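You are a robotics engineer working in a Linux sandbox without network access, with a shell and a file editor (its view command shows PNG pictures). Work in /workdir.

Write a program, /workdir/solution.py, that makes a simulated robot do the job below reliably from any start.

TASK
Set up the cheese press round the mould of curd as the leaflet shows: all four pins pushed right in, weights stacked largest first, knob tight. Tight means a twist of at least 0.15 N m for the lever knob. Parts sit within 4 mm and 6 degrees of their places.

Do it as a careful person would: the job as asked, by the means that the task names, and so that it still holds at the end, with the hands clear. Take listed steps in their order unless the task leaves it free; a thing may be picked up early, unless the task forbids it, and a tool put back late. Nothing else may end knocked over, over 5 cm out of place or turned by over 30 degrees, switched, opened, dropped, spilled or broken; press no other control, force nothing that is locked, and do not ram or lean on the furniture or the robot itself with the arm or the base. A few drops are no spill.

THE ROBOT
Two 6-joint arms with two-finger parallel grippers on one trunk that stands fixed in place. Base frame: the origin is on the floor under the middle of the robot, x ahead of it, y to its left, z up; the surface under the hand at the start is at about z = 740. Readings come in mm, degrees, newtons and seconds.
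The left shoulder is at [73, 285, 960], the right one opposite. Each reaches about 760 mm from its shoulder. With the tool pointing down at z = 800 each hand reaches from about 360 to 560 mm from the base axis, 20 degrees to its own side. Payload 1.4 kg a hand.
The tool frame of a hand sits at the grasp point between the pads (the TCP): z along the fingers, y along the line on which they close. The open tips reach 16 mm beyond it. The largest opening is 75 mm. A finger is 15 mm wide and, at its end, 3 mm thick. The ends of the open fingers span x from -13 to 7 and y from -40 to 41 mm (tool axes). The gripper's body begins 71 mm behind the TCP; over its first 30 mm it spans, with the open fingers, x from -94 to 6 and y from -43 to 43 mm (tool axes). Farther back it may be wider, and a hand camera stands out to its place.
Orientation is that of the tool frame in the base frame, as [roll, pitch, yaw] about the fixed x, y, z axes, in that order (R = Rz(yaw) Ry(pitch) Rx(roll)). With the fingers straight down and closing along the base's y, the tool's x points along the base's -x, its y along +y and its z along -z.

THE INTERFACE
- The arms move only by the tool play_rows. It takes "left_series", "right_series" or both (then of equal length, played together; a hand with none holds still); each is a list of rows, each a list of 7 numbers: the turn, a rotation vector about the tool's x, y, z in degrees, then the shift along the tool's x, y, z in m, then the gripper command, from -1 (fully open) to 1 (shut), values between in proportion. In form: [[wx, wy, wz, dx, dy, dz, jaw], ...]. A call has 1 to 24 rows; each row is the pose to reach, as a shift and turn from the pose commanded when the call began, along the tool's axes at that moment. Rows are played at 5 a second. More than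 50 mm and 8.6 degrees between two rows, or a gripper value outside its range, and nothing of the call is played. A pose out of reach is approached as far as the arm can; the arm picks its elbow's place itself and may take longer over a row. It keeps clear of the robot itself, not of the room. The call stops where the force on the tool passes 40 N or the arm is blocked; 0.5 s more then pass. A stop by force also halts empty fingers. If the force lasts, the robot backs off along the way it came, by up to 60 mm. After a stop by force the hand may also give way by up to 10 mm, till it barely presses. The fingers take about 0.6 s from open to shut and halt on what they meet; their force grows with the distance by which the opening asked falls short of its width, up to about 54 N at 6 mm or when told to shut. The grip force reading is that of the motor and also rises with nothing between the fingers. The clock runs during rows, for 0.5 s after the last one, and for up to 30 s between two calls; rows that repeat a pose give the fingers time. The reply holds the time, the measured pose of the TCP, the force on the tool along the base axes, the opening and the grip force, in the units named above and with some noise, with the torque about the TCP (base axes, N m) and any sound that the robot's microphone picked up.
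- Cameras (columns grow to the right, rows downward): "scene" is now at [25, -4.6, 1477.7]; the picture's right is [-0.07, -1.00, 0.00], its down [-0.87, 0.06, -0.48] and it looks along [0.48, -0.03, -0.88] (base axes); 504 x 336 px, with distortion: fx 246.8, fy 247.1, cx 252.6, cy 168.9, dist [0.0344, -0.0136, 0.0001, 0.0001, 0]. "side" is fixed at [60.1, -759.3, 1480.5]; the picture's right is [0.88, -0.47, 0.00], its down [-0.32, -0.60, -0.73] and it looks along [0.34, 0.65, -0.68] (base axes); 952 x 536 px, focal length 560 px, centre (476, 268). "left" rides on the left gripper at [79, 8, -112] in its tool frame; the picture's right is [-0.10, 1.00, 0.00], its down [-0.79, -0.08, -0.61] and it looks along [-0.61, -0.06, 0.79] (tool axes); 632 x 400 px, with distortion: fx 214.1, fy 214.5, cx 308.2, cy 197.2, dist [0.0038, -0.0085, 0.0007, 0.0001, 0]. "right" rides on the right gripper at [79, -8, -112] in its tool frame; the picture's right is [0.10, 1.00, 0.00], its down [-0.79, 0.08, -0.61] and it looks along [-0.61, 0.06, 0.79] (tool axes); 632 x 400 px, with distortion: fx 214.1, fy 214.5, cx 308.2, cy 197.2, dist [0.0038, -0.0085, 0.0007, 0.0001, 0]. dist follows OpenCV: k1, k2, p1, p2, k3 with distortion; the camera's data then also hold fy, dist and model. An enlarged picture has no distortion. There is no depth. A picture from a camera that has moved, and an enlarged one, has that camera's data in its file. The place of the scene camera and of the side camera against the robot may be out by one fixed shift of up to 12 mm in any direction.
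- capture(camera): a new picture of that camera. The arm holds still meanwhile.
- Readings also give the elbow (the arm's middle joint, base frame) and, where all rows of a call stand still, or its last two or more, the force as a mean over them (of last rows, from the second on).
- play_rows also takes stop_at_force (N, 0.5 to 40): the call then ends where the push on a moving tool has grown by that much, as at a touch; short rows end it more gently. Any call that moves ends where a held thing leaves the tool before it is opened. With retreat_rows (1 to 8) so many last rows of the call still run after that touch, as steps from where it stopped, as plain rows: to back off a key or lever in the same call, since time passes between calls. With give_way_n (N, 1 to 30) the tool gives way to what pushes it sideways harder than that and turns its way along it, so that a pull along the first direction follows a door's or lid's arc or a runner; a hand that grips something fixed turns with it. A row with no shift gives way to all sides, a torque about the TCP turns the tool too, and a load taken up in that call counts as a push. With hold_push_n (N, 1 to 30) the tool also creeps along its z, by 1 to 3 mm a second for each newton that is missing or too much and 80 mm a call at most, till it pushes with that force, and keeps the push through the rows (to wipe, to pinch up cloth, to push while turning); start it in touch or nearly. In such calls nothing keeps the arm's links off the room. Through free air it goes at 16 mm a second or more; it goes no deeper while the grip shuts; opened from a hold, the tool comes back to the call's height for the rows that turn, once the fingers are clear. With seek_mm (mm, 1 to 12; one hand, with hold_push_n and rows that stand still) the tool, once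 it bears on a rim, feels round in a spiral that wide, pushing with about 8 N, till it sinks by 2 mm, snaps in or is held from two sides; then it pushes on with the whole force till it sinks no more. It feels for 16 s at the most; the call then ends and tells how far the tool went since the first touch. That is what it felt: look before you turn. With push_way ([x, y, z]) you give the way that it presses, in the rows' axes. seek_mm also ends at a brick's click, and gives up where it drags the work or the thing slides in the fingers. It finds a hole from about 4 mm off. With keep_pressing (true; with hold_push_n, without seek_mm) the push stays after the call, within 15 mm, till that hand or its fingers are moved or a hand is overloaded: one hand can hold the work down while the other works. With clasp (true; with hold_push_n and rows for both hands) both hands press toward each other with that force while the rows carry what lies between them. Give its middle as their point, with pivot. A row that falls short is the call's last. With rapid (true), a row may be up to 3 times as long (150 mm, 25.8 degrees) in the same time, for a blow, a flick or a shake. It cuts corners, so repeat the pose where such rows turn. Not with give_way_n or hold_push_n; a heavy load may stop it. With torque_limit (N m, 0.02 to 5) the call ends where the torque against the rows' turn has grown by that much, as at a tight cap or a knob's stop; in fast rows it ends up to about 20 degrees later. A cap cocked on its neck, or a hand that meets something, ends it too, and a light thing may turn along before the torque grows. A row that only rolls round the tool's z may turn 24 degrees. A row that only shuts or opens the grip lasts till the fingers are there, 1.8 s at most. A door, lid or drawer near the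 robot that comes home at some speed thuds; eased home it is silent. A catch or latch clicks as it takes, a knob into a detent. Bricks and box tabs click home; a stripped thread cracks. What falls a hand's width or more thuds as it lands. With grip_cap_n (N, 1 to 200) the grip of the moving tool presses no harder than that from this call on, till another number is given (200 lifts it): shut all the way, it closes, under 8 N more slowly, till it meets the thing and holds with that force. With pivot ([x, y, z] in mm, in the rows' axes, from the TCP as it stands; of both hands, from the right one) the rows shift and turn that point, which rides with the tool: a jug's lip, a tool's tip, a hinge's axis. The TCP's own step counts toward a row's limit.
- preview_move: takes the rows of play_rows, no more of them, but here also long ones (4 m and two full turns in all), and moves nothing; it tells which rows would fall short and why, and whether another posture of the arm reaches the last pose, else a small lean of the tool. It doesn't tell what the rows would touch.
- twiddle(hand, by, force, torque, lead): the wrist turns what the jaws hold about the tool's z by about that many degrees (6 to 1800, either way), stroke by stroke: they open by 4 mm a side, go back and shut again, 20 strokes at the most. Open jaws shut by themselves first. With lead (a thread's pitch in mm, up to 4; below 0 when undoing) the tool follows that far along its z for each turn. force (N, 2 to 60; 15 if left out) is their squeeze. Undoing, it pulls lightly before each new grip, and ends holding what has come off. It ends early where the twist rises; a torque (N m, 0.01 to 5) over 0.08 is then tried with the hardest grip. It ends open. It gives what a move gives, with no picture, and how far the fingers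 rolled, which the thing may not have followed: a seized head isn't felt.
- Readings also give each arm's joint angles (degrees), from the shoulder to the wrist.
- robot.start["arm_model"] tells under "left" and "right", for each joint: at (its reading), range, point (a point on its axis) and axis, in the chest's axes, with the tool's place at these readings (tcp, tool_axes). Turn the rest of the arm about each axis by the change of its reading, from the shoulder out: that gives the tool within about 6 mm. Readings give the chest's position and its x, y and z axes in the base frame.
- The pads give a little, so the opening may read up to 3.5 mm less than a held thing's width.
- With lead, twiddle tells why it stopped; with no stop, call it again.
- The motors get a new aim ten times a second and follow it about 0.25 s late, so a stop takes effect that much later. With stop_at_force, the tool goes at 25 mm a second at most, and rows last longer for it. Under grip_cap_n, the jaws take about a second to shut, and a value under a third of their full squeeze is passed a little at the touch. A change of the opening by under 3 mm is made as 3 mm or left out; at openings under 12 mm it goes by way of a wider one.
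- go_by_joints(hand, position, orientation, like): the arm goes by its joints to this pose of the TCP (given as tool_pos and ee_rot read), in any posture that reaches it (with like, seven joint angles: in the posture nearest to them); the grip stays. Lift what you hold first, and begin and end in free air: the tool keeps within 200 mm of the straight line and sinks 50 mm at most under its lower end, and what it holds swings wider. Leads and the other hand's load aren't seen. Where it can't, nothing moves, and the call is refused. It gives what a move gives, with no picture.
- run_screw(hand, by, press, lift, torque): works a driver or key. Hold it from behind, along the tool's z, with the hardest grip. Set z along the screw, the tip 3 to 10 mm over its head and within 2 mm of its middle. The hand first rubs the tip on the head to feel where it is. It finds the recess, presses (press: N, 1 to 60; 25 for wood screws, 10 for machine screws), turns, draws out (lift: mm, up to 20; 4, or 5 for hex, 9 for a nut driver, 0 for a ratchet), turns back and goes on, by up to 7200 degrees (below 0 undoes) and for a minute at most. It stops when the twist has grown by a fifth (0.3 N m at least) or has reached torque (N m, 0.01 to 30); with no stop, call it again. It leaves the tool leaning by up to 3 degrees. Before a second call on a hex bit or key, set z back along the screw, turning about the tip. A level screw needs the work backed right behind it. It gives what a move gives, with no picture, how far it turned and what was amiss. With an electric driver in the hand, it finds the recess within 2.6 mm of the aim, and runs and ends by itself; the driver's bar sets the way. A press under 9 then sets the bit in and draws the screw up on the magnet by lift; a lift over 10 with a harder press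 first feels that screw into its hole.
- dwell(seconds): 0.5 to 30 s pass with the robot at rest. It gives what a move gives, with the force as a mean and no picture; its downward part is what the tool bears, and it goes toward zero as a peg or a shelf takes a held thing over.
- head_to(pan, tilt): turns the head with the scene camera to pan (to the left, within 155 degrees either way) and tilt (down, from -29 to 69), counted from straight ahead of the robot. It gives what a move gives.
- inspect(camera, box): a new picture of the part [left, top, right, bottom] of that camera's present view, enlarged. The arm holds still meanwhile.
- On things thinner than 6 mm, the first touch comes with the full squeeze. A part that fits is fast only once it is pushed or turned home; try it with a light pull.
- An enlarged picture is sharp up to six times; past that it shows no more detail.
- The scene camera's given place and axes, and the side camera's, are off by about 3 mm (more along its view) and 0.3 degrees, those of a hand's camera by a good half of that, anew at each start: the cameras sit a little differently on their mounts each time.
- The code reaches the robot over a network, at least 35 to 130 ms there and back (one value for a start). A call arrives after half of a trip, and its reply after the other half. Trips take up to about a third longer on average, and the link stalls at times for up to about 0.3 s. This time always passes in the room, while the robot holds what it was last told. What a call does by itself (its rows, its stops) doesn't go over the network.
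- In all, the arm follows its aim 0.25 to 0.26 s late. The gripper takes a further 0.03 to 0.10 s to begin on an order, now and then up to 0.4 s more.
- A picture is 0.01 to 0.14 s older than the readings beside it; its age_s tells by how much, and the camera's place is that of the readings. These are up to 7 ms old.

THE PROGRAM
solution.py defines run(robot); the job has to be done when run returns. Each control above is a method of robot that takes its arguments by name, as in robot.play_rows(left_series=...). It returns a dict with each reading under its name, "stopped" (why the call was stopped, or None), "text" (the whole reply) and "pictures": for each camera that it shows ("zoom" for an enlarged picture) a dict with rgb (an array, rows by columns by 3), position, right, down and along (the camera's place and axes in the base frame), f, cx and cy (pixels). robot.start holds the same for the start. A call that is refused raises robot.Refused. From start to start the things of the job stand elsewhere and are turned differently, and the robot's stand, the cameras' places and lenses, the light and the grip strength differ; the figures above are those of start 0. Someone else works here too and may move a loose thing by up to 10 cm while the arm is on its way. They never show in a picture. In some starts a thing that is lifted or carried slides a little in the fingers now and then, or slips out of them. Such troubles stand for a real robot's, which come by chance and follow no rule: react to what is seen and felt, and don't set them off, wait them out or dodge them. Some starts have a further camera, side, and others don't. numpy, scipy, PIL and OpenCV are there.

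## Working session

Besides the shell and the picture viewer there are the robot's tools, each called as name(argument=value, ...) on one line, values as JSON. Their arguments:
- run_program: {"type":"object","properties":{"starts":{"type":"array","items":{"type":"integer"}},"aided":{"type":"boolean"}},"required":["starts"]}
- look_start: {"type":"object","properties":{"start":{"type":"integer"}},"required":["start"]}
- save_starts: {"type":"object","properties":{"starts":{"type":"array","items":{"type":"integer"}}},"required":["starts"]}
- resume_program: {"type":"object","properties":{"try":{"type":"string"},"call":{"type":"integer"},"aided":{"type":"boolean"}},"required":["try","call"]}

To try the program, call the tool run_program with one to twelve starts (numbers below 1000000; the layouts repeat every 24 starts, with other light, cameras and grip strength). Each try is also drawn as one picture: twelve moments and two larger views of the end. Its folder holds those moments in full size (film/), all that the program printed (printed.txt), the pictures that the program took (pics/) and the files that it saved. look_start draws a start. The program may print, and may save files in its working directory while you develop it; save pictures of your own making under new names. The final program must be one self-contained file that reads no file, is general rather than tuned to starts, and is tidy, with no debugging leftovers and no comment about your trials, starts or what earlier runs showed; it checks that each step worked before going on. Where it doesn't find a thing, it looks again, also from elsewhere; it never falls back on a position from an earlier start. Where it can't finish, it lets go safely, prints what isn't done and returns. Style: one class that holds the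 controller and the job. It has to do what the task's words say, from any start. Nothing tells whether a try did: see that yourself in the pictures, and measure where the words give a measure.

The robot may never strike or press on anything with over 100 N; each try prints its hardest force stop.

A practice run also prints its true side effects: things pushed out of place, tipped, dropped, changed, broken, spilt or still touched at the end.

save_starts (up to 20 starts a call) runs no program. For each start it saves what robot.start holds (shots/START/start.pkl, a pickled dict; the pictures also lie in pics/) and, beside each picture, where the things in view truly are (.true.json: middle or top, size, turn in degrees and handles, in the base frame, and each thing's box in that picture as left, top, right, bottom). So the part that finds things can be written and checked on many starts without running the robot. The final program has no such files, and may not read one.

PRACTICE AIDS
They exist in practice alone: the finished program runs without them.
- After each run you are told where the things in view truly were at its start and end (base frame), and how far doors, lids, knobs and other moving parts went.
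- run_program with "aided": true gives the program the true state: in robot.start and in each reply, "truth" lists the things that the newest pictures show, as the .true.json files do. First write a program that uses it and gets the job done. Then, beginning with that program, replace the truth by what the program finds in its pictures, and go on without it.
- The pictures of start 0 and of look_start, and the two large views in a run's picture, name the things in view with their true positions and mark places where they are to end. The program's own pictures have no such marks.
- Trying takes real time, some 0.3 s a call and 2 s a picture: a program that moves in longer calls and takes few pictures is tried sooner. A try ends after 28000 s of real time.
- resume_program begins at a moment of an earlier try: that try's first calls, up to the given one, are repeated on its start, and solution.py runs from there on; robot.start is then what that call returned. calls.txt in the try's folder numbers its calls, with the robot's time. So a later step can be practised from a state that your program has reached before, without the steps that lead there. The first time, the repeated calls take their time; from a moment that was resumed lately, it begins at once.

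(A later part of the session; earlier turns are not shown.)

```bash
cd /workdir; cat src/h_job.py
```

```text
    def head_view(self, points=None):
        """A picture from the head, enlarged round the points if any are given."""
        if points is None:
            view = self.head = make_view(self.robot.capture(camera="scene")["pictures"]["scene"])
        else:
            box = zoom_box(self.head, points, 1 / 6)
            view = make_view(self.robot.inspect(camera="scene", box=box)["pictures"]["zoom"])
        return copy_at(view, self.head_fault @ view.pose)

    def table_views(self):
        """Pictures of the whole table from the head, with the arms out of the way."""
        for arm in self.arms:
            self.park(arm)
        self.note(self.robot.head_to(pan=0, tilt=60))
        return [self.head_view()] + [self.head_view(list(itertools.product((200, 800), (y - 250, y + 250), [TABLE])))
                                     for y in (-480, 480, 0)]

    def align_head(self, views, shifts, free_things=()):
        """Corrects the head camera's place by the known things in its pictures."""
        before = views[0].pose
        fit(views[1:], [thing for thing in self.things if thing.kind not in UNMODELLED],
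            [freedom(views, before[:3, 3], (0.3, 0.3, 0), shifts)]
            + [freedom([thing], thing.pose[:3, 3], (0, 0, 3), (20, 20, 0)) for thing in free_things], widths=(4, 4, 2.5, 2.5))
        self.head_fault = views[0].pose @ inverse(before) @ self.head_fault

    def add_part(self, name, kind, place):
        self.parts[name] = Record(name=name, kind=kind, form=SHAPES[kind], pose=place, lost=place is None,
                                  mounted=False, askew=False, mishaps=0, refuted=[])

    def survey(self):
        """Finds the table and all that stands on it."""
        self.parts, self.fixtures[1:] = {}, [Record(kind="unseen", form=SHAPES["unseen"], pose=pose())]
        views = self.table_views()
        self.fixtures.pop()
        self.table = table_top(views)
        for kind in ("frame", "leaflet", "lever", "bar", "full rack", "pan", "mould", "follower", *WEIGHTS, "plunger", "knob"):
            finds = search(views, kind, self.things, self.table)
            place = finds[0].pose if finds and finds[0].score > (0.2 if kind == "leaflet" else SURE) else None
            if kind in MASS:
                self.add_part(kind, kind, place)
            elif place is not None:
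                self.fixtures.append(Record(kind=kind, form=SHAPES[kind], pose=place))
        self.align_head(views, (0, 0, 8), self.things)
        if not any(part.lost for part in self.parts.values()):
            self.fixtures += strangers(views, self.things, self.table)
        rack = next((thing for thing in self.fixtures if thing.kind == "full rack"), None)
        places = sorted([rack.pose @ place for place in RACK_PLACES], key=lambda place: place[0, 3]) if rack else [None] * 4
        for index, place in enumerate(places):
            self.add_part(f"pin{index}", "pin", place)
        if rack:
            rack.kind, rack.form = "rack", SHAPES["rack"]

    def sightings(self):
        """Pictures of the table from the head and then from a raised hand at several places.

        Each set comes with the hands that hide things in it, and with the means to enlarge a part of it.
        """
        views = self.table_views()
        self.align_head(views, 3)
        yield views, [], self.head_view
        for arm in self.arms:
            for x, y, heading in ((300, 150, 0), (590, 380, -50), (330, 480, -10), (280, -20, 0)):
                with contextlib.suppress(Trouble):
                    self.make_room(arm)
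                    self.travel(arm, aim((x, arm.side * y, 1000), arm.side * heading, 20))
                    yield *self.look(arm), functools.partial(self.hand_view, arm)

    def search_seat(self, part):
        """Looks from the head whether a part is in its seat or on the way into it."""
        target, press, known = seat_of(part.name, self.parts), self.press_parts(), self.others(part)
        view = self.head_view(target.goals[0][:3, 3] + 130 * np.vstack([np.eye(3), -np.eye(3)]))
        fit([view], press, [freedom([view], press[0].pose[:3, 3], 0.3, 4)], rough=1, widths=(6, 3))
        image = evidence(view, part.form, known, self.table)
        return [judge(view, image, copy_at(part, shifted(target.goals[0], -short * target.way)), known, 1.0, 1.5)
                for short in np.arange(0, target.depth, 6)]

    def find(self, part):
        """Searches for a part from one place after another, and looks closely at whatever may be it."""
        finds, part.lost = [], True

        def merit(found):
            off = 0 if part.pose is None else apart(found.pose, part.pose)[0]
            return found.score - max(off - 150, 0) / 2000 - 0.15 * sum(lies_alike(found, place) for place in part.refuted)

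        for views, hands, enlarge in self.sightings():
            known, spots = self.others(part) + hands, []
            if not hands and self.parts["frame"].mounted and part.kind != "frame":
                finds += self.search_seat(part)
            for hint in sorted(search(views, part.kind, known, self.table, True), key=merit, reverse=True):
                spot = carry(hint.pose, part.form.centre)
                if max(map(merit, finds), default=0) > CERTAIN or hint.score < 0.15 or len(spots) == 5:
                    break
                if all(np.linalg.norm(spot - other) > 45 for other in spots):
                    spots.append(spot)
                    closer = enlarge(spot + (part.form.radius + 15) * np.vstack([np.eye(3), -np.eye(3)]))
                    finds += search([closer], part.kind, known, self.table, True)
            if max(map(merit, finds), default=0) > SURE:
                break
        if max(map(merit, finds), default=0) < 0.7 * SURE:
            raise Trouble(f"the {part.kind} is nowhere to be seen")
        part.pose, part.lost = max(finds, key=merit).pose, False
        part.askew = apart(part.pose, resting(part.kind, part.pose[:3, 3], bearing(part.pose[:, 0]))) > (1, 1)

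    @staticmethod
    def doubt(part, words):
        """Gives a step up and has its part searched for anew, with less trust in the place where it seemed to be."""
        part.lost = True
        part.refuted.append(part.pose)
        raise Trouble(words)

    # ---- handling a part

    def make_room(self, arm):
        for other in self.arms:
            if other is not arm:
                self.park(other)

    def load(self, arm, part=None, share=1.0):
        """Tells the controller what weight the hand bears."""
        mass = share * MASS[part.kind] if part else 0.0
        arm.drag.cov[12], arm.drag.cov[:, 12] = 0, 0
        arm.drag.mean[12], arm.drag.cov[12, 12] = mass, (0.3 * mass) ** 2
        if part:
            arm.centre = carry(arm.in_hand, MASS_CENTRE.get(part.kind, part.form.centre))

    def grip(self, part, plan):
        """Goes to a part, looks where it truly lies, and shuts the jaws on it."""
        arm, expected = plan.arm, part.pose
        least = SHOWN.get(part.kind, 0.4) * (0.55 if any(lies_alike(part, place) for place in part.refuted) else 1)
        self.make_room(arm)
        self.travel(arm, shifted(part.pose @ plan.grasp, -HOVER * plan.way), plan.opening)
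        for height in (0.45 * HOVER, 0):
            self.look(arm, part, seated=plan.seated)
            if part.support < least and not plan.seated:
                self.look(arm, part, [surroundings(part, part.form.centre)])
            if part.support < least:
                part.pose = expected
                self.doubt(part, f"the {part.kind} is not where it was")
            self.approach(arm, shifted(part.pose @ plan.grasp, -height * plan.way), plan.way, 5 if height else 1.5)
        self.set_jaws(arm, 0, grip_cap_n=200)
        if not -4.5 < arm.opening - plan.width < 3:
            self.set_jaws(arm, plan.opening)
            self.back_off(arm, -HOVER * plan.way)
            raise Trouble(f"the {part.kind} did not come between the pads")
        arm.held, arm.in_hand, arm.width, part.askew = part, inverse(plan.grasp), plan.width, False
        self.load(arm, part)

    def check_hold(self, arm, focus=None, spots=()):
        """Looks how the held part sits in the fingers."""
        self.look(arm, focus, spots)
        if arm.held.support < max(0.7 * SHOWN.get(arm.held.kind, 0), 0.24):
            raise Trouble(f"the {arm.held.kind} is not seen in the hand")

    def take(self, part, plan):
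        self.grip(part, plan)
        self.back_off(plan.arm, HOVER * Z)
        self.check_hold(plan.arm)

    def let_go(self, arm, away, opening=None):
        """Hands the weight over to what the part rests on, opens the jaws and backs away."""
        self.load(arm)
        self.rest(arm, 2)
        arm.held = None
        self.set_jaws(arm, opening or arm.width + 12)
        self.back_off(arm, away)

    def lay(self, arm, goal):
        """Sets the held part down on the table."""
        part = arm.held
        self.travel(arm, shifted(goal, 30 * Z) @ inverse(arm.in_hand))
        self.check_hold(arm)
        self.approach(arm, shifted(goal, 4 * Z) @ inverse(arm.in_hand), -Z, 3)
        self.plunge(arm, -8 * Z)
        self.let_go(arm, HOVER * (Z if goal[2, 2] > 0.99 else -self.tool(arm)[:3, 2]))
        part.pose = goal

    def set_upright(self, part):
        """Stands a toppled part up again, in as many goes as that takes."""
        for room in (*ROOMS, *ROOMS):
            spots = free_spots(part, self.others(part), self.on_table, room) if toppled(part) else ()
            plan = len(spots) and best_righting(self.arms, part, self.others(part), spots)
            if plan:
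                self.take(part, plan)
                self.lay(plan.arm, plan.goal)
                self.find(part)
        if toppled(part):
            self.doubt(part, f"the {part.kind} can't be stood up")

    def on_table(self, points):
        return within(self.table, points, 25) & (points[..., 0] > 200)

    # ---- the frame

    def haul(self, frame, plan):
        """Lifts the frame just clear of the table and takes it through the plan."""
        arm, before = plan.arm, frame.pose
        self.grip(frame, plan)
        change = frame.pose @ inverse(before)
        tools = [shifted(between(change @ place, place, min(k / 4, 1)), 12 * Z) @ plan.grasp
                 for k, place in enumerate(plan.places)]
        tools = [self.tool(arm), tools[0], *tools]
        for first in range(0, len(tools) - 1, 5):
            self.drive(arm, np.vstack([line(arm, a, b, 15) for a, b in zip(tools[first:], tools[first + 1:first + 6])]))
        self.slide(arm, shifted(tools[-1], -16 * Z), free=False)
        self.leave_frame(arm)

    def leave_frame(self, arm):
        frame = arm.held
        self.let_go(arm, -HOVER * self.tool(arm)[:3, 2], 70)
        frame.pose = resting("frame", frame.pose[:3, 3], bearing(frame.pose[:, 0]))
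        self.look(arm, frame, width=2.5)
        if frame.support < 0.3:
            self.find(frame)

    def move_aside(self, part, stand):
        """Lays a part out of the frame's way, where it can later be taken to its seat; tells whether that could be done."""
        self.set_upright(part)
        frame = self.parts["frame"]
        there = copy_at(frame, stand.pose)
        target = seat_of(part.name, {**self.parts, "frame": there}) if part.kind in ("bar", "lever") else None
        taken = [*self.others(part), there, *[copy_at(frame, place) for place in stand.way[::3]]]
        for room in ROOMS:
            spots = free_spots(part, taken, self.on_table, room)
            plan = best_relay(self.arms, part, target, self.others(part), spots, self.others(part, frame) + [there])
            if plan:
                self.take(part, plan)
                self.lay(plan.arm, plan.goal)
                return True
        return False

    def place_frame(self, frame):
        """Stands the frame with its front to the robot where the hands reach all of it, clearing the way first."""
        movable = set(MASS) - {"pin"}
        for _ in range(16):
            stand = best_stand(self.arms, frame, self.others(frame), movable)
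            if not stand:
                break
            length, angle = apart(frame.pose, stand.pose)
            if length < 14 and angle < 5:
                frame.mounted = True
                return
            if not stand.blocking:
                plan = best_haul(self.arms, frame, stand.pose, self.others(frame))
                if not plan:
                    break
                self.haul(frame, plan)
            elif not any(self.move_aside(part, stand) for part in stand.blocking):
                movable.remove(max(stand.blocking, key=lambda part: part.form.radius).kind)
        raise Trouble("the frame can't be brought within reach")

    # ---- fitting a part

    def aim_at(self, part, goal):
        """A part's seat as it now is, with the one of its poses that is nearest to the goal."""
        target = seat_of(part.name, self.parts)
        target.goal = min(target.goals, key=lambda place: apart(place, goal)[1])
        target.across = np.linalg.svd(target.way[None])[2][1:]
        target.leads = np.array(LEADS.get(part.kind, [(0, 0, 0)]), float)
        level = part.kind == "pin"
        target.run = unit(target.way - 0.45 * level * Z)  # a pin comes down to its hole, over the bar's edge
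        target.slack = 7.0 if level else 3.0
        return target

    @staticmethod
    def short_of(part, target):
        """How far a part still has to go into its seat."""
        return ((carry(target.goal, target.leads) - carry(part.pose, target.leads)) @ target.way).max()

    @staticmethod
    def tool_for(arm, target, short, aside=(0, 0)):
        return shifted(target.goal, aside @ target.across - short * target.way) @ inverse(arm.in_hand)

    def rub(self, arm, target, short, middle, size, force, phase=0.0, drag=0.4):
        """Presses the held part lightly on the rim and rubs it round in a spiral, so that it drops in where it fits."""
        out = np.sqrt(np.linspace(0, 1, 22))
        angle = 5 * np.pi * out + phase
        offsets = middle + size * out[:, None] * np.c_[np.cos(angle), np.sin(angle)]
        tools = np.array([self.tool_for(arm, target, short, aside) for aside in offsets])
        forces = force * (target.way + drag * unit(np.gradient(offsets, axis=0)) @ target.across)
        self.drive(arm, angles_for(arm, tools), (forces, carry(arm.in_hand, target.leads).mean(0)), free=False)

    def feed(self, arm, target, aside):
        """Takes the held part on into its seat, wriggling it where it sticks; gives how far it is short then."""
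        short, wriggles = self.short_of(arm.held, target), 0
        grip = dict(grip_cap_n=SOFT_GRIP) if arm.held.kind == "pin" else {}
        while True:
            wanted = short - 20 if short > 22 else -1 - target.slack
            self.slide(arm, self.tool_for(arm, target, wanted, aside), 5, free=False, **grip)
            short, last = self.short_of(arm.held, target), short
            if wanted < 0 and short < target.slack or last - short < 2.5 and wriggles == 3:
                return short
            if last - short < 2.5:
                wriggles += 1
                self.rub(arm, target, short - 3, aside, 1.5 + 0.7 * wriggles, 1.5 + 0.5 * wriggles, 2.0 * wriggles)
                short = self.short_of(arm.held, target)

    def line_up(self, arm, goal):
        """Holds the part just before its seat and looks closely at both."""
        part, target = arm.held, self.aim_at(arm.held, goal)
        self.run_up(arm, self.tool_for(arm, target, target.depth + 2 * target.slack), target.run)
        self.check_hold(arm, spots=[surroundings(part, lead) for lead in target.leads])
        return self.aim_at(part, goal)

    def draw_out(self, arm, target, room):
        """Takes the held part back out of its seat, and grips it hard again."""
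        self.slide(arm, self.tool_for(arm, target, target.depth + room), 6, free=False)
        self.rest(arm, 2, grip_cap_n=200)

    def insert(self, arm, goal):
        """Takes the held part to its seat and into it, feeling round about where it meets the rim."""
        part, frame = arm.held, self.parts["frame"]
        target = self.aim_at(part, goal)
        self.travel(arm, self.tool_for(arm, target, target.depth + 25))
        self.check_hold(arm, None if part.kind in HIDING else frame)
        for count, aside in enumerate(PECKS):
            target = self.line_up(arm, goal)
            inside = max(target.depth - 4, 1.5)
            self.approach(arm, self.tool_for(arm, target, target.depth + GATE, aside), target.run, 0.7,
                          carry(arm.in_hand, target.leads), 2)
            self.plunge(arm, target.way * (self.short_of(part, target) - max(target.depth - 7, -2)))
            for phase in (0, np.pi):
                if self.short_of(part, target) > inside:
                    self.rub(arm, target, target.depth - 1, aside, 2.5 + 0.2 * count, 2.0, phase + count)
            if self.short_of(part, target) < inside and self.feed(arm, target, aside) < target.slack:
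                return target
            self.draw_out(arm, target, target.slack + 2)
        raise Trouble(f"the {part.kind} does not go in")

    def carry_plan(self, part):
        """How to take a part to its seat; it is first laid elsewhere if it can't well get there as it lies."""
        target = seat_of(part.name, self.parts)
        self.set_upright(part)
        plan = best_carry(self.arms, part, target, self.others(part))
        for room in () if in_seat(part, target) else ROOMS:
            if not plan or plan.cost > 7 + part.mishaps:
                spots = free_spots(part, self.others(part), self.on_table, room)
                relay = best_relay(self.arms, part, target, self.others(part), spots)
                if relay and (not plan or relay.cost + 2 < plan.cost):
                    self.take(part, relay)
                    self.lay(relay.arm, relay.goal)
                    plan = best_carry(self.arms, part, target, self.others(part))
        if not plan:
            self.doubt(part, f"no hand can take the {part.kind} to its place")
        return plan

    def push_home(self, arm, target):
        """Lets go of a pin and pushes it right in with the shut fingers."""
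        home = shifted(target.goal @ inverse(arm.in_hand), -4 * target.way)
        self.let_go(arm, -30 * target.way)
        self.set_jaws(arm, 0)
        self.slide(arm, home, 5, free=False)
        self.back_off(arm, -30 * target.way)
        self.back_off(arm, 60 * Z - 15 * target.way)

    def leave_seated(self, arm, target):
        """Lets go of a part in its seat and looks how it sits there, a second time from farther off if it seems amiss."""
        part = arm.held
        if part.kind == "pin":
            self.push_home(arm, target)
        else:
            self.let_go(arm, -(target.depth + 25) * target.way)
        for again in (False, True):
            if again:
                self.withdraw(arm)
            part.pose = target.goal = self.aim_at(part, target.goal).goal
            self.look(arm, part, [surroundings(part, part.form.centre)] if part.form.radius < 45 else (), seated=True)
            if part.support > 0.25 and self.sits_right(part):
                return
        if part.support <= 0.25:
            self.find(part)

    def sits_right(self, part):
        target = self.aim_at(part, part.pose)
        off = np.linalg.norm(carry(part.pose, part.form.centre) - carry(target.goal, part.form.centre))
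        return self.short_of(part, target) < 4 and off < 4.5 and angle_between(part.pose[:3, 2], target.goal[:3, 2]) < 6

    def mount(self, part):
        """Takes a part to its seat; one that is in it but not right in is seated anew."""
        if not self.sits_right(part):
            plan = self.carry_plan(part)
            if plan.seated:
                self.grip(part, plan)
                self.draw_out(plan.arm, self.aim_at(part, plan.goal), 25)
            else:
                self.take(part, plan)
            target = self.insert(plan.arm, plan.goal)
            if part.kind == "knob":
                self.start_thread(plan.arm)
            self.leave_seated(plan.arm, target)
        if not self.sits_right(part):
            raise Trouble(f"the {part.kind} is not right in its place")
        part.pose, part.mounted = self.aim_at(part, part.pose).goal, True

    # ---- the knob

    def start_thread(self, arm):
        """Turns the knob a little as it is held, pressing it lightly on the thread."""
        tool, centre = self.tool(arm), arm.held.pose[:3, 3]
        path = angles_for(arm, np.array([about(centre, -Z * angle) @ tool for angle in range(0, 31, 5)]))
        self.drive(arm, path[:np.argmin(np.r_[leeway(arm, path) > 5, False]) or 1], (-2 * Z, PAD), free=False)

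    def look_at_knob(self, arm):
        """Finds the knob's height on the spindle anew; gives how far it still stands above the weights."""
        knob = self.parts["knob"]
        self.look(arm, knob, [surroundings(knob, knob.form.centre)], seated=True)
        lever = self.parts["lever"].pose
        local = inverse(lever) @ knob.pose
        height = np.clip(local[2, 3], THREAD_END, THREAD_START)
        knob.pose = lever @ upright((SPINDLE, 0, height), bearing(local[:, 0]))
        return local[2, 3] - THREAD_END

    def tighten(self, knob):
        """Screws the knob down stroke by stroke, till it is seen on the weights and twice resists a fresh grip."""
        stroke = best_stroke(self.arms, knob, self.others(knob))
        if not stroke:
            raise Trouble("no hand can turn the knob")
        arm, resisted = stroke.arm, 0
        self.make_room(arm)
        self.travel(arm, pose(knob.pose[:3, 3] + 30 * Z) @ stroke.tools[0], KNOB_OPENING)
        for count in range(60):
            if resisted or count % 4 == 0:
                gap = self.look_at_knob(arm)
                if resisted >= 2 and gap < 4:
                    self.back_off(arm, 35 * Z)
                    return
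                self.slide(arm, pose(knob.pose[:3, 3]) @ stroke.tools[0])
            path = angles_for(arm, pose(knob.pose[:3, 3]) @ stroke.tools)
            self.set_jaws(arm, 0, grip_cap_n=20)
            if arm.opening < 26:
                raise Trouble("the knob did not come between the pads")
            stopped = self.drive(arm, path, free=False, torque_limit=TIGHT)["stopped"]
            resisted = resisted + 1 if "torque" in str(stopped) else 0
            self.set_jaws(arm, KNOB_OPENING)
            self.drive(arm, path[np.linalg.norm(path - self.angles(arm), axis=1).argmin()::-1])
        raise Trouble("the knob does not get tight")

    # ---- the whole job

    def put_aside(self, arm):
        """Lays what a hand holds on a free spot of the table."""
        part = arm.held
        target = self.aim_at(part, part.pose)
        if in_seat(part, target):
            self.draw_out(arm, target, 25)
        else:
            self.withdraw(arm)
        self.look(arm)
        for room in ROOMS:
            goal = best_spot(arm, self.others(part), free_spots(part, self.others(part), self.on_table, room))
            if goal is not None:
                return self.lay(arm, goal)
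        raise Trouble(f"there is no room to lay the {part.kind} down")

    def free_hands(self):
        for arm in self.arms:
            if arm.held and arm.held.kind == "frame":
                self.leave_frame(arm)
            elif arm.held:
                self.put_aside(arm)
            elif not self.parked(arm):
                self.set_jaws(arm, arm.opening + 14 * (arm.jaw == 1))
                self.withdraw(arm)

    def persist(self, step, *parts):
        """Does a step, freeing the hands and taking it up anew when it goes wrong; tells whether it got done."""
        for count in range(ATTEMPTS):
            try:
                if count:
                    self.free_hands()
                for part in self.parts.values() if parts else ():
                    if part.lost:
                        self.find(part)
                step(*parts)
                return True
            except (Trouble, self.robot.Refused, np.linalg.LinAlgError) as trouble:
                print(f"Mishap: {trouble}.")
                for part in parts:
                    part.mishaps += 1
        return False

    def stand_clear(self):
        if any(arm.held or arm.jaw == 1 for arm in self.arms):
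            self.free_hands()
        for arm in self.arms:
            self.park(arm)

    def work(self):
        """Does the leaflet's steps in their order, and says what is left undone."""
        todo = {"standing the frame": (self.place_frame, "frame"),
                **{f"fitting the {name}": (self.mount, name) for name in ORDER},
                "tightening the knob": (self.tighten, "knob")}
        if self.persist(self.survey):
            for words, (step, name) in list(todo.items()):
                if not self.persist(step, self.parts[name]):
                    break
                del todo[words]
        undone = list(todo) + ([] if self.persist(self.stand_clear) else ["taking the hands clear"])
        print(f"Not done: {', '.join(undone)}." if undone else "The cheese press is set up.")


def run(robot):
    CheesePress(robot).work()
```

```bash
cd /workdir; cat src/e_plan.py
```

```text
# ------------------------------------------------------------------------------------------- planning

PAD = np.array([1.0, 0.0, 12.0])  # the point of the tool that is put on the line where the pads meet a part
HOVER, KNOB_OPENING = 55.0, 54.0
ROUND = ("pan", "mould", "follower", "plunger", "knob", *WEIGHTS)
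PIN_ALONG_Y = turn(Z * 90)
# For a part that has toppled: the angles about its x at which it can lie, the height and width at which to pinch it,
# and the lean from which it drops back on its underside.
TUMBLES = {kind: Record(angles=angles, height=height, width=width, lean=lean) for kind, angles, height, width, lean in [
    ("mould", [90], 60, 3, 30), ("follower", [123], 30, 34, 45), ("bar", [90], 9, 18, 45), ("plunger", [90], 55, 20, 0),
    ("lever", [90, -90], 10, 20, 30), ("knob", [80, 180], 21, 32, 0),
    *[(name, [90], 6, 2 * radius, 45) for name, radius in WEIGHTS.items()]]}


def hand_spheres(arm, opening):
    """Spheres (centre and radius) that cover a hand, its wrist and its camera, with more room the farther back."""
    rows = [(x, y, -86, 18) for x in (-77, -55, -33, -11) for y in (-26, 0, 26)]
    rows += [(-44, 0, -125, 33), (-44, 0, -166, 38), (87, 8 * arm.side, -122, 20)]
    rows += [(x, x * arm.side / 11, -120, 8) for x in (0, 20, 40, 60)]
    for z in (14.7, 11.5, 8, 4, 0, -5, -11, -18, -27, -38, -50, -62):
        low, radius = np.interp(z, FINGER[:, 0], FINGER[:, 1]), np.interp(z, FINGER[:, 0], FINGER[:, 2]) / 2
        rows += [(x, side * (opening / 2 + radius), z, radius)
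                 for x in np.linspace(low + radius, 6 - radius, 4) for side in (-1, 1)]
    rows = np.array(rows, float)
    rows[:, 3] += 0.04 * (16 - rows[:, 2])
    return rows


def part_spheres(form, place):
    """Points that outline a part at a pose, as spheres without size."""
    points = np.vstack(form.edges[:, :3])
    _, first = np.unique(np.round(points / max(form.radius / 8, 6)), axis=0, return_index=True)
    return np.c_[carry(place, points[first]), np.zeros(len(first))]


def gaps_between(things, centres, radii, reach=30.0):
    """The least gap between each set of spheres and the things, up to reach."""
    points, radii = centres.reshape(-1, 3).T.copy(), np.broadcast_to(radii, centres.shape[:-1]).ravel()
    gaps, low, high = np.full(len(radii), reach), points.min(1), points.max(1)
    for thing in things:
        form, middle, back = thing.form, carry(thing.pose, thing.form.centre), inverse(thing.pose)
        if np.linalg.norm(middle - np.clip(middle, low, high)) < form.radius + radii.max() + reach:
            local = back[:3, :3] @ points + back[:3, 3:]
            outside = np.maximum(form.low[:, None] - local, local - form.high[:, None]).max(0)
            near = np.flatnonzero(outside - radii < gaps)
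            if len(near):
                gaps[near] = np.minimum(gaps[near], distance(form, local[:, near].T) - radii[near])
    return gaps.reshape(centres.shape[:-1]).min(-1)


def room_for(arm, angles, spheres, things):
    """The least gap that an arm keeps from the things, the table and its own upper arm, at each set of angles."""
    tools, joints, axes = chain(arm, angles)
    centres = tools[:, :3, :3] @ spheres[:, :3].T + tools[:, :3, 3:]
    upper, offsets = joints[:, 2] - joints[:, 1], centres - joints[:, 1, :, None]
    along = np.clip(upper[:, None] @ offsets / arm.links[1] ** 2, 0, 1)
    own = (np.linalg.norm(offsets - along * upper[..., None], axis=1) - spheres[:, 3] - 50).min(1)
    forearm = [joints[:, 2] + share * (joints[:, 3] - joints[:, 2]) for share in (0.4, 0.7, 1.0)]
    centres = np.concatenate([centres, np.stack([*forearm, joints[:, 4] + 55 * axes[:, 4]], 2)], 2).swapaxes(1, 2)
    radii = np.r_[spheres[:, 3], 50, 50, 50, 46]
    return np.min([own, (centres[..., 2] - TABLE - radii).min(1), gaps_between(things, centres, radii)], 0)


def strain(arm, angles):
    """A cost for postures near joint limits, a straight elbow or a folded wrist; endless beyond them."""
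    spare, angles = leeway(arm, angles), np.nan_to_num(angles)
    return np.where(spare < 5, np.inf, 8 / np.maximum(spare - 3, 1) + (np.maximum(55 - angles[..., 2], 0) / 22) ** 2
                    + (angles[..., 4] / 55) ** 4)


def rate(arm, tools, ways, lengths, openings, things):
    """The cost of each tool pose for a hand that backs straight away from it, against its way, by the lengths."""
    spheres = np.unique(np.vstack([hand_spheres(arm, opening) for opening in np.atleast_1d(openings)]), axis=0)
    tools = np.repeat(tools[:, None], len(lengths), 1)
    tools[..., :3, 3] -= np.reshape(ways, (-1, 1, 3)) * np.array(lengths, float)[:, None]
    angles = angles_for(arm, tools)
    cost = strain(arm, angles).max(1)
    for k in range(len(lengths)):
        fine = np.flatnonzero(cost < np.inf)
        if len(fine):
            _, first, same = np.unique(angles[fine, k].round(1), axis=0, return_index=True, return_inverse=True)
            room = room_for(arm, angles[fine[first], k], spheres, things)[same.ravel()]
            cost[fine] += np.where(room < 1, np.inf, (2.0 if k else 1.0) / np.maximum(room, 1))
    return cost


def hold_at(low, heading, tilt):
    """The tool pose that puts the pads over a point, with the fingertips just down to its height."""
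    lift = 4 * np.cos(np.radians(tilt)) + 5 * abs(np.sin(np.radians(tilt)))
    return aim(np.add(low, lift * Z), heading, tilt) @ pose(-PAD)


def toppled(part):
    return part.kind in TUMBLES and part.pose[2, 2] < 0.8


def grasps_of(part):
    """The ways to take a part as it lies: tool poses in its axes, with the widths, the opening and their costs.

    The costs are shaken up after each mishap with the part, so that other ways get their turn.
    """
    kind, around, tilts = part.kind, range(0, 360, 15), range(-20, 51, 5)
    if toppled(part):
        height, width = TUMBLES[kind].height, TUMBLES[kind].width
        across, tilts, opening = part.pose[:3, 0 if kind in ROUND else 2], range(-55, 56, 5), min(width + 24, 75)
        spots = [(carry(part.pose, (side, 0, height)) - 5 * Z, bearing(across) + k, width, 0)
                 for side in ((-40.5, 40.5) if kind == "mould" else (0,)) for k in (-90, 90)]
    elif kind in ("pan", "mould"):
        radius, height = (56.5, 11 + 2 * (part.mishaps % 2)) if kind == "pan" else (40.5, 50)
        spots = [(turn(Z * heading) @ Y * radius * side + Z * height, heading, 3, 0)
                 for heading in around for side in (-1, 1)]
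        opening = 30
    elif kind in ("bar", "lever"):
        width, tilts = 50 if kind == "bar" else 16, range(-45, 51, 5)
        spots = [((x, 0, height), heading, width, abs(x) / 25 + height / 8)
                 for x in (-30, -15, 0, 15, 30) for heading in (0, 180) for height in (4, 8)]
        opening = width + 22
    elif kind == "frame":
        spots = [((x, 0, height), heading, 42 if heading % 180 == 0 else 24, (x < 0) * 3 + (heading % 180 == 0))
                 for x in POSTS for height in (85, 115) for heading in (90, 270, 0, 180)]
        spots += [((x, 0, 190), heading, 30, (x < 0) * 3 + 1.5) for x in POSTS for heading in (0, 180)]
        opening, tilts = 70, range(0, 81, 10)
    elif kind == "pin":
        low = carry(part.pose, (-31.5, 0, 0)) - 6.2 * Z
        spots, opening = [(low, bearing(part.pose[:, 0]) + k, 16, 0) for k in (0, 180)], 32
    else:
        width, height = dict(follower=(34, 24), plunger=(20, 55), knob=(30.5, 15)).get(kind) or (2 * WEIGHTS[kind], 2.5)
        around = range(0, 360, 60) if kind == "knob" else around
        spots, opening = [((0, 0, height), heading, width, 0) for heading in around], min(width + 22, 75)
    rows = [(hold_at(low, heading, tilt), width, cost + (0 if kind == "frame" else ((tilt - 20) / 35) ** 2))
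            for low, heading, width, cost in spots for tilt in tilts]
    tools, widths, costs = map(np.array, zip(*rows))
    costs += np.random.default_rng(part.mishaps).uniform(0, 0.6 * max(part.mishaps - 1, 0), len(costs))
    return Record(tools=inverse(part.pose) @ tools if kind == "pin" or toppled(part) else tools, widths=widths,
                  costs=costs, opening=opening)


def seat(goals, way=-Z, depth=0.0):
    """A place for a part: the poses that will do, the way in, and how far before its end the part meets a rim."""
    return Record(goals=np.array(goals), way=np.array(way, float), depth=depth)


def alike(kind, place):
    """The poses of a part that look the same as this one."""
    period = 15 if kind in ROUND else 180 if kind == "bar" else 360
    return [place @ upright((0, 0, 0), yaw) for yaw in range(0, 360, period)]


def leg_costs(arm, grasps, target, things, openings, wanted=True):
    """For each grasp, the least cost of coming to a seat with it and leaving, and the goal that gives it."""
    costs = np.full((len(target.goals), len(grasps.tools)), np.inf)
    wanted = np.broadcast_to(wanted, costs.shape)
    if wanted.any():
        lengths = (0, target.depth / 2 + 10, target.depth + 25)
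        costs[wanted] = rate(arm, (target.goals[:, None] @ grasps.tools)[wanted], target.way, lengths, openings, things)
    return costs.min(0), costs.argmin(0)


def pick_costs(arm, part, grasps, things, way=-Z):
    return grasps.costs + leg_costs(arm, grasps, seat([part.pose], way, HOVER - 25), [*things, part], grasps.opening)[0]


def in_seat(part, target):
    """Whether a part is in a seat or on its rim."""
    offset = target.goals[0][:3, 3] - part.pose[:3, 3]
    short = offset @ target.way
    return -6 < short < target.depth + 14 and np.linalg.norm(offset - short * target.way) < 15


def best_carry(arms, part, target, things):
    """The cheapest arm and grasp that take a part from where it lies to a seat, or None."""
    grasps, seated, best = grasps_of(part), in_seat(part, target) and not toppled(part), None
    ways = (part.pose @ grasps.tools)[:, :3, 2]
    ways = ways if toppled(part) else np.broadcast_to(target.way if seated else -Z, ways.shape)
    for arm in arms:
        picks = pick_costs(arm, part, grasps, things, ways)
        places, goals = leg_costs(arm, grasps, target, things, grasps.widths[0] + np.array([0, 12]), picks < np.inf)
        k = (picks + places).argmin()
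        if picks[k] + places[k] < (best.cost if best else np.inf):
            best = Record(arm=arm, cost=picks[k] + places[k], grasp=grasps.tools[k], way=ways[k], width=grasps.widths[k],
                          opening=grasps.opening, goal=target.goals[goals[k]], seated=seated)
    return best


def copy_at(thing, place):
    return Record(**{**vars(thing), "pose": place})


def surroundings(part, point):
    """Points that span what a close look at a point of a part should show."""
    return carry(part.pose, point) + 0.75 * min(part.form.radius, 40) * np.vstack([np.eye(3), -np.eye(3)])


def free_spots(part, things, on_table, room):
    """Poses in which a part can lie on the table with room about it."""
    yaws = [0] if part.kind in ROUND else range(-90, 90 if part.kind == "bar" else 270, 30)
    spots = np.array([upright((x, y, TABLE), yaw) for x in range(240, 620, 30) for y in range(-690, 700, 30)
                      for yaw in yaws]) @ lying(part.kind)
    points = np.einsum("nij,mj->nmi", spots[:, :3, :3], part_spheres(part.form, pose())[:, :3]) + spots[:, None, :3, 3]
    fine = on_table(points).all(1)
    return spots[fine][gaps_between(things, points[fine], 0.0, 40.0) > room]


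def best_relay(arms, part, target, things, spots, later=None):
    """The cheapest carry to a spot from which the part can go on to its seat, among the things as they are later."""
    laid, later = copy_at(part, resting(part.kind, (0, 0), 0)), later or things
    first, second = grasps_of(part), grasps_of(laid)
    there, onward = np.full((2, len(spots)), np.inf)
    for arm in arms:
        seats = leg_costs(arm, second, target, later, second.widths[0] + np.array([0, 12]))[0] if target else 0
        for total, grasps, costs in ((there, first, pick_costs(arm, part, first, things)),
                                     (onward, second, second.costs + seats)):
            for k in np.flatnonzero(costs < costs.min() + 2.5):
                np.minimum(total, costs[k] + strain(arm, angles_for(arm, spots @ grasps.tools[k])), out=total)
    guess = there + onward + np.linalg.norm(spots[:, :3, 3] - part.pose[:3, 3], axis=1) / 500
    best = None
    for _ in range(25):
        k = guess.argmin()
        if guess[k] >= (best.cost - 1.0 if best else np.inf):
            break
        plan = best_carry(arms, part, seat(alike(part.kind, spots[k])), things)
        rest = plan and best_carry(arms, copy_at(part, spots[k]), target or seat([spots[k]]), later)
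        if rest and plan.cost + rest.cost < (best.cost if best else np.inf):
            best, plan.cost = plan, plan.cost + rest.cost
        guess += 0.6 * (np.linalg.norm(spots[:, :3, 3] - spots[k, :3, 3], axis=1) < 50)
        guess[k] = np.inf
    return best


def best_spot(arm, things, spots):
    """The pose in which an arm can best lay down what it holds, or None."""
    nearest = np.argsort(np.linalg.norm(spots[:, :3, 3] - arm.held.pose[:3, 3], axis=1))[:400]
    goals = np.array([goal for spot in spots[nearest] for goal in alike(arm.held.kind, spot)[::3]]).reshape(-1, 4, 4)
    costs = rate(arm, goals @ inverse(arm.in_hand), -Z, (0, HOVER), arm.width + 12, things)
    return goals[(costs + np.linspace(0, 1, len(costs))).argmin()] if (costs < np.inf).any() else None


def best_righting(arms, part, things, spots, direct=False):
    """The carry that sets a toppled part upright or nearly so, or else lays it where the next carry can."""
    places = [place for spot in spots for place in alike(part.kind, spot)[::2]]
    places = np.random.default_rng(part.mishaps).permutation(np.reshape(places, (-1, 4, 4)))[:300]
    tumble, sign = TUMBLES[part.kind], 1 if part.kind in ROUND else np.sign(part.pose[2, 1])
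    for lean in range(0, tumble.lean + 1, 15):
        plan = best_carry(arms, part, seat(places @ pose(Z * lean / 6) @ lying(part.kind, sign * lean)), things)
        if plan:
            return plan
    lean = max(tumble.angles[0], angle_between(part.pose[:3, 2], Z) - 75)
    for goal in () if direct else places[:60] @ lying(part.kind, sign * lean):
        plan = best_carry(arms, part, seat([goal]), things)
        if plan and plan.cost < 8 and best_righting(arms, copy_at(part, goal), things, spots, True):
            return plan
    return None


def frame_ways(start, stand):
    """Lists of poses that take the frame to its stand: it is shifted first if it has to be turned round."""
    yaw = bearing(start[:, 0])
    change, shift = wrap(bearing(stand[:, 0]) - yaw), stand[:3, 3] - start[:3, 3]
    shares = np.linspace(0, 1, int(np.linalg.norm(shift) / 20) + 2)
    if abs(change) < 45:
        return [np.array([upright(start[:3, 3] + share * shift, yaw + share * change) for share in shares])]
    return [np.array([upright(start[:3, 3] + share * shift, yaw) for share in shares]
                     + [upright(stand[:3, 3], yaw + angle) for angle in np.linspace(0, total, int(abs(total) / 8) + 2)[1:]])
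            for total in (change, change - 360 * np.sign(change)) if abs(total) < 215]


def frame_gaps(places, thing):
    """How near the frame's base comes to a thing at each of its places."""
    base = np.array([(x, y, 8) for x in np.linspace(-160, 160, 17) for y in np.linspace(-75, 75, 9)])
    return gaps_between([thing], np.einsum("nij,mj->nmi", places[:, :3, :3], base) + places[:, None, :3, 3], 0.0, 40.0)


def best_stand(arms, frame, things, movable):
    """Where the frame should stand for the hands to reach all of it, at little cost in clearing the way."""
    stands = np.array([frame.pose] + [upright((x, y, TABLE), yaw) for x in range(385, 510, 15)
                                      for y in range(-150, 340, 15) for yaw in range(-120, -59, 10)])
    needs = [[aim((AXIS, 0, 255), heading, tilt) for heading in (0, 180) for tilt in (28, 35, 42)]] * 3
    needs += [[aim((x, -95, z + 5), 90, tilt) for tilt in (32, 42)] for x, z in HOLES]
    needs += [[aim((120, 0, 305), heading, tilt) for heading in range(0, 181, 30) for tilt in (25, 35)]] * 2
    farther = pose(12 * X) @ stands[:, None]
    cost = sum(np.min([strain(arm, angles_for(arm, farther @ tools)).min(1) for arm in arms], 0) for tools in needs)
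    cost += np.r_[0, 2 + np.linalg.norm(stands[1:, :3, 3] - frame.pose[:3, 3], axis=1) / 200]
    cost += np.abs(wrap(np.degrees(np.arctan2(stands[:, 1, 0], stands[:, 0, 0])) + 90)) / 40
    best = Record(cost=np.inf)
    for k in np.argsort(cost):
        if cost[k] >= best.cost:
            break
        way = np.vstack(frame_ways(frame.pose, stands[k]))
        gaps = [(thing, frame_gaps(way, thing)) for thing in things]
        blocking = [thing for thing, gap in gaps if gap.min() < min(18, gap[0] - 1) or gap[-1] < min(28, gap[0] - 1)]
        total = cost[k] + sum(1 + thing.form.radius / 200 if thing.kind in movable else np.inf for thing in blocking)
        if total < best.cost:
            best = Record(cost=total, pose=stands[k], way=way, blocking=blocking)
    return best if best.cost < np.inf else None


def best_haul(arms, frame, stand, things):
    """The arm and grasp that take the frame farthest toward its stand, with the poses that it goes through."""
    grasps, best = grasps_of(frame), None
    picks = frame.pose @ grasps.tools
    for arm, way in itertools.product(arms, frame_ways(frame.pose, stand)):
        costs = grasps.costs + rate(arm, picks, picks[:, :3, 2], (0, 20, HOVER + 20), grasps.opening, [*things, frame])
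        for k in np.flatnonzero(costs < np.inf):
            tools = way @ grasps.tools[k]
            along = rate(arm, tools, tools[:, :3, 2], (0, HOVER), grasps.opening, things)
            angles = angles_for(arm, tools)
            leads = torques(arm, angles, 9.81 * MASS["frame"] * Z, carry(inverse(grasps.tools[k]), MASS_CENTRE["frame"]))
            along += (np.abs(leads / STIFFNESS).max(1) / 10.5) ** 8
            along[leeway(arm, angles - [0, 4, 3, 11, 0, 0]) < 2] = np.inf
            along = np.maximum.accumulate(along)
            left = len(way) - 1 - np.arange(len(way))
            total = costs[k] + along + 4 * (left > 0) + 0.5 * left
            total[:min(3, len(way) - 1)] = np.inf
            if total.min() < (best.cost if best else np.inf):
                best = Record(arm=arm, cost=total.min(), grasp=grasps.tools[k], way=picks[k, :3, 2], width=grasps.widths[k],
                              opening=grasps.opening, places=way[:total.argmin() + 1], seated=False)
    return best


def best_stroke(arms, knob, things):
    """The arm and the tool poses, in the knob's place, of the longest stroke that turns it clockwise."""
    best = Record(gain=0)
    for arm, tilt in itertools.product(arms, range(20, 41, 5)):
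        tools = np.array([hold_at(Z * 15, heading, tilt) for heading in range(180, -180, -8)])
        costs = rate(arm, pose(knob.pose[:3, 3]) @ tools, -Z, (0, -7, 30), KNOB_OPENING, things)
        for first, count in itertools.product(range(len(tools)), range(6, 20)):
            gain = count - 1.5 * costs[first:first + count].max() if first + count <= len(tools) else 0
            if gain > best.gain:
                best = Record(gain=gain, arm=arm, tools=tools[first:first + count])
    return best if best.gain else None


def seat_of(name, parts):
    """Where the leaflet puts a part."""
    frame, lever = parts["frame"].pose, parts["lever"].pose
    if name.startswith("pin"):
        x, z = HOLES[int(name[3:])]
        face = -25 if z < 170 else -15
        return seat([frame @ pose((x, face + 21.5, z), PIN_ALONG_Y)], frame[:3, 1], 71.5 + face)
    if name in WEIGHTS or name == "knob":
        height = THREAD_START if name == "knob" else LEVER_HEIGHT + 12 * list(WEIGHTS).index(name)
        return seat(alike(name, lever @ pose((SPINDLE, 0, height))), -lever[:3, 2], 82 - height)
    parent, offset, depth = dict(
        pan=("frame", (AXIS, 0, BASE_TOP), 6.4), mould=("pan", (0, 0, 4), 5), follower=("mould", (0, 0, 40), 30),
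        bar=("frame", (AXIS, 0, SHOULDER), POST_TOP - SHOULDER), plunger=("frame", (AXIS, 0, 106), 46),
        lever=("frame", (POSTS[0] - PIVOT, 0, 179.5), POST_TOP - 179.5))[name]
    return seat(alike(name, parts[parent].pose @ pose(offset)), -Z, depth)


def lying(kind, tumble=0):
    """The pose of a part on level ground at the origin, tumbled by an angle about its x."""
    rotation = turn(Y * 4.3 if kind == "pin" else X * tumble)
    return pose(-Z * (SHAPES[kind].edges[:, :3] @ rotation[2]).min(), rotation)


def resting(kind, position, yaw):
    """The pose in which a part is laid on the table."""
    return upright((*position[:2], TABLE), yaw) @ lying(kind)


def line(arm, start, end, step=12.0):
    """Joint angles that take the tool straight from one pose to another."""
    length, angle = apart(start, end)
    count = int(max(length / step, angle * 3 / step)) + 1
    return angles_for(arm, np.array([between(start, end, k / count) for k in range(1, count + 1)]))


def marks(arm, angles):
    """Three points that ride with the tool and tell how far it moves."""
    return tool_at(arm, angles)[..., :3, :] @ np.array([(0, 0, 0, 1), (0, 0, -250, 1), (200, 0, 0, 1)]).T


def spread_out(arm, corners, step):
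    """Joint angles along straight lines through corners, with the tool moving by about step from one to the next."""
    dense = np.vstack([np.linspace(a, b, 30, endpoint=False) for a, b in zip(corners, corners[1:])] + [corners[-1]])
    gone = np.r_[0, np.cumsum(np.linalg.norm(np.diff(marks(arm, dense), axis=0), axis=1).max(1) + 1e-6)]
    stops = np.linspace(0, gone[-1], int(gone[-1] / step) + 2)
    return np.array([np.interp(stops, gone, column) for column in dense.T]).T


def route(arm, start, goal, spheres, things, level, seed):
    """Corners of a free way between two postures, or None; level is a direction of the tool to keep upward."""
    ends = np.array([start, goal])
    tight = room_for(arm, ends, spheres, things)

    def crowding(angles):
        away = np.linalg.norm(marks(arm, angles)[:, None] - marks(arm, ends), axis=2).max(2)
        room, wanted = room_for(arm, angles, spheres, things), (tight - 1.5 + 0.15 * away).min(1)
        tipped = level is not None and tool_at(arm, angles)[:, 2, :3] @ level < np.cos(np.radians(15))
        return np.where((room < np.minimum(wanted, 10)) | tipped, np.inf, np.maximum(np.minimum(wanted, 24) - room, 0))

    def crowding_along(a, b):
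        return crowding(spread_out(arm, [a, b], 22)).max()

    if crowding_along(start, goal) < 2:
        return ends
    rng, count = np.random.default_rng(seed), 400
    tools = tool_at(arm, start + np.clip(rng.uniform(-0.4, 1.4, (count, 1)), 0, 1) * (goal - start))
    rise = rng.uniform(0, 1, (count, 1)) ** 1.5 * np.maximum(1150 - tools[:, 2:3, 3], 80)
    inward = (arm.base - tools[:, :3, 3]) * (1, 1, 0) * rng.uniform(-0.1, 0.45, (count, 1)) * np.minimum(rise / 80, 1)
    back = tools[:, :3, 2] * np.maximum(rng.uniform(-200, 130, (count, 1)), 0)
    tools[:, :3, 3] += rise * (Z + rng.normal(size=(count, 3)) * (0.2, 0.2, 0)) + inward - back
    nodes = angles_for(arm, tools) + rng.normal(size=(count, 6)) * rise / 50 * (level is None)
    aside = [turn(Z * (heading + 20 * seed)) @ (1, 0, 0.2 * seed) for heading in range(0, 360, 60) if seed]
    near = [shifted(end, length * way) for end in tool_at(arm, ends) for way in (Z, -end[:3, 2], *aside)
            for length in (50, 110, 180)]
    nodes = np.vstack([angles_for(arm, near), nodes])
    nodes = nodes[leeway(arm, nodes) > 3]
    nodes = np.vstack([ends, nodes[crowding(nodes) < 1 + 4 * seed][:90 + 20 * seed]]) if len(nodes) else ends
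    lengths = np.linalg.norm((nodes[:, None] - nodes) * (2, 2, 2, 1, 1, 0.5), axis=2)
    costs, tried, best, least = 5 + lengths + lengths ** 2 / 30, set(), None, np.inf
    while len(tried) < 500:
        (_, bound, *_), before = dijkstra(costs, indices=0, return_predecessors=True)
        if bound * (1.1 + len(tried) / 100) >= least:
            break
        way = [1]
        while way[0] > 0:
            way.insert(0, before[way[0]])
        for i, j in {(min(pair), max(pair)) for pair in zip(way, way[1:])} - tried:
            costs[i, j] = costs[j, i] = costs[i, j] + 15 * crowding_along(nodes[i], nodes[j])
            tried.add((i, j))
        if costs[way[:-1], way[1:]].sum() < least:
            best, least = way, costs[way[:-1], way[1:]].sum()
    if best is None:
        return None
    for corner in best[1:-1]:
        k = best.index(corner)
        if crowding_along(nodes[best[k - 1]], nodes[best[k + 1]]) < 2:
            best.remove(corner)
    return nodes[best]
```

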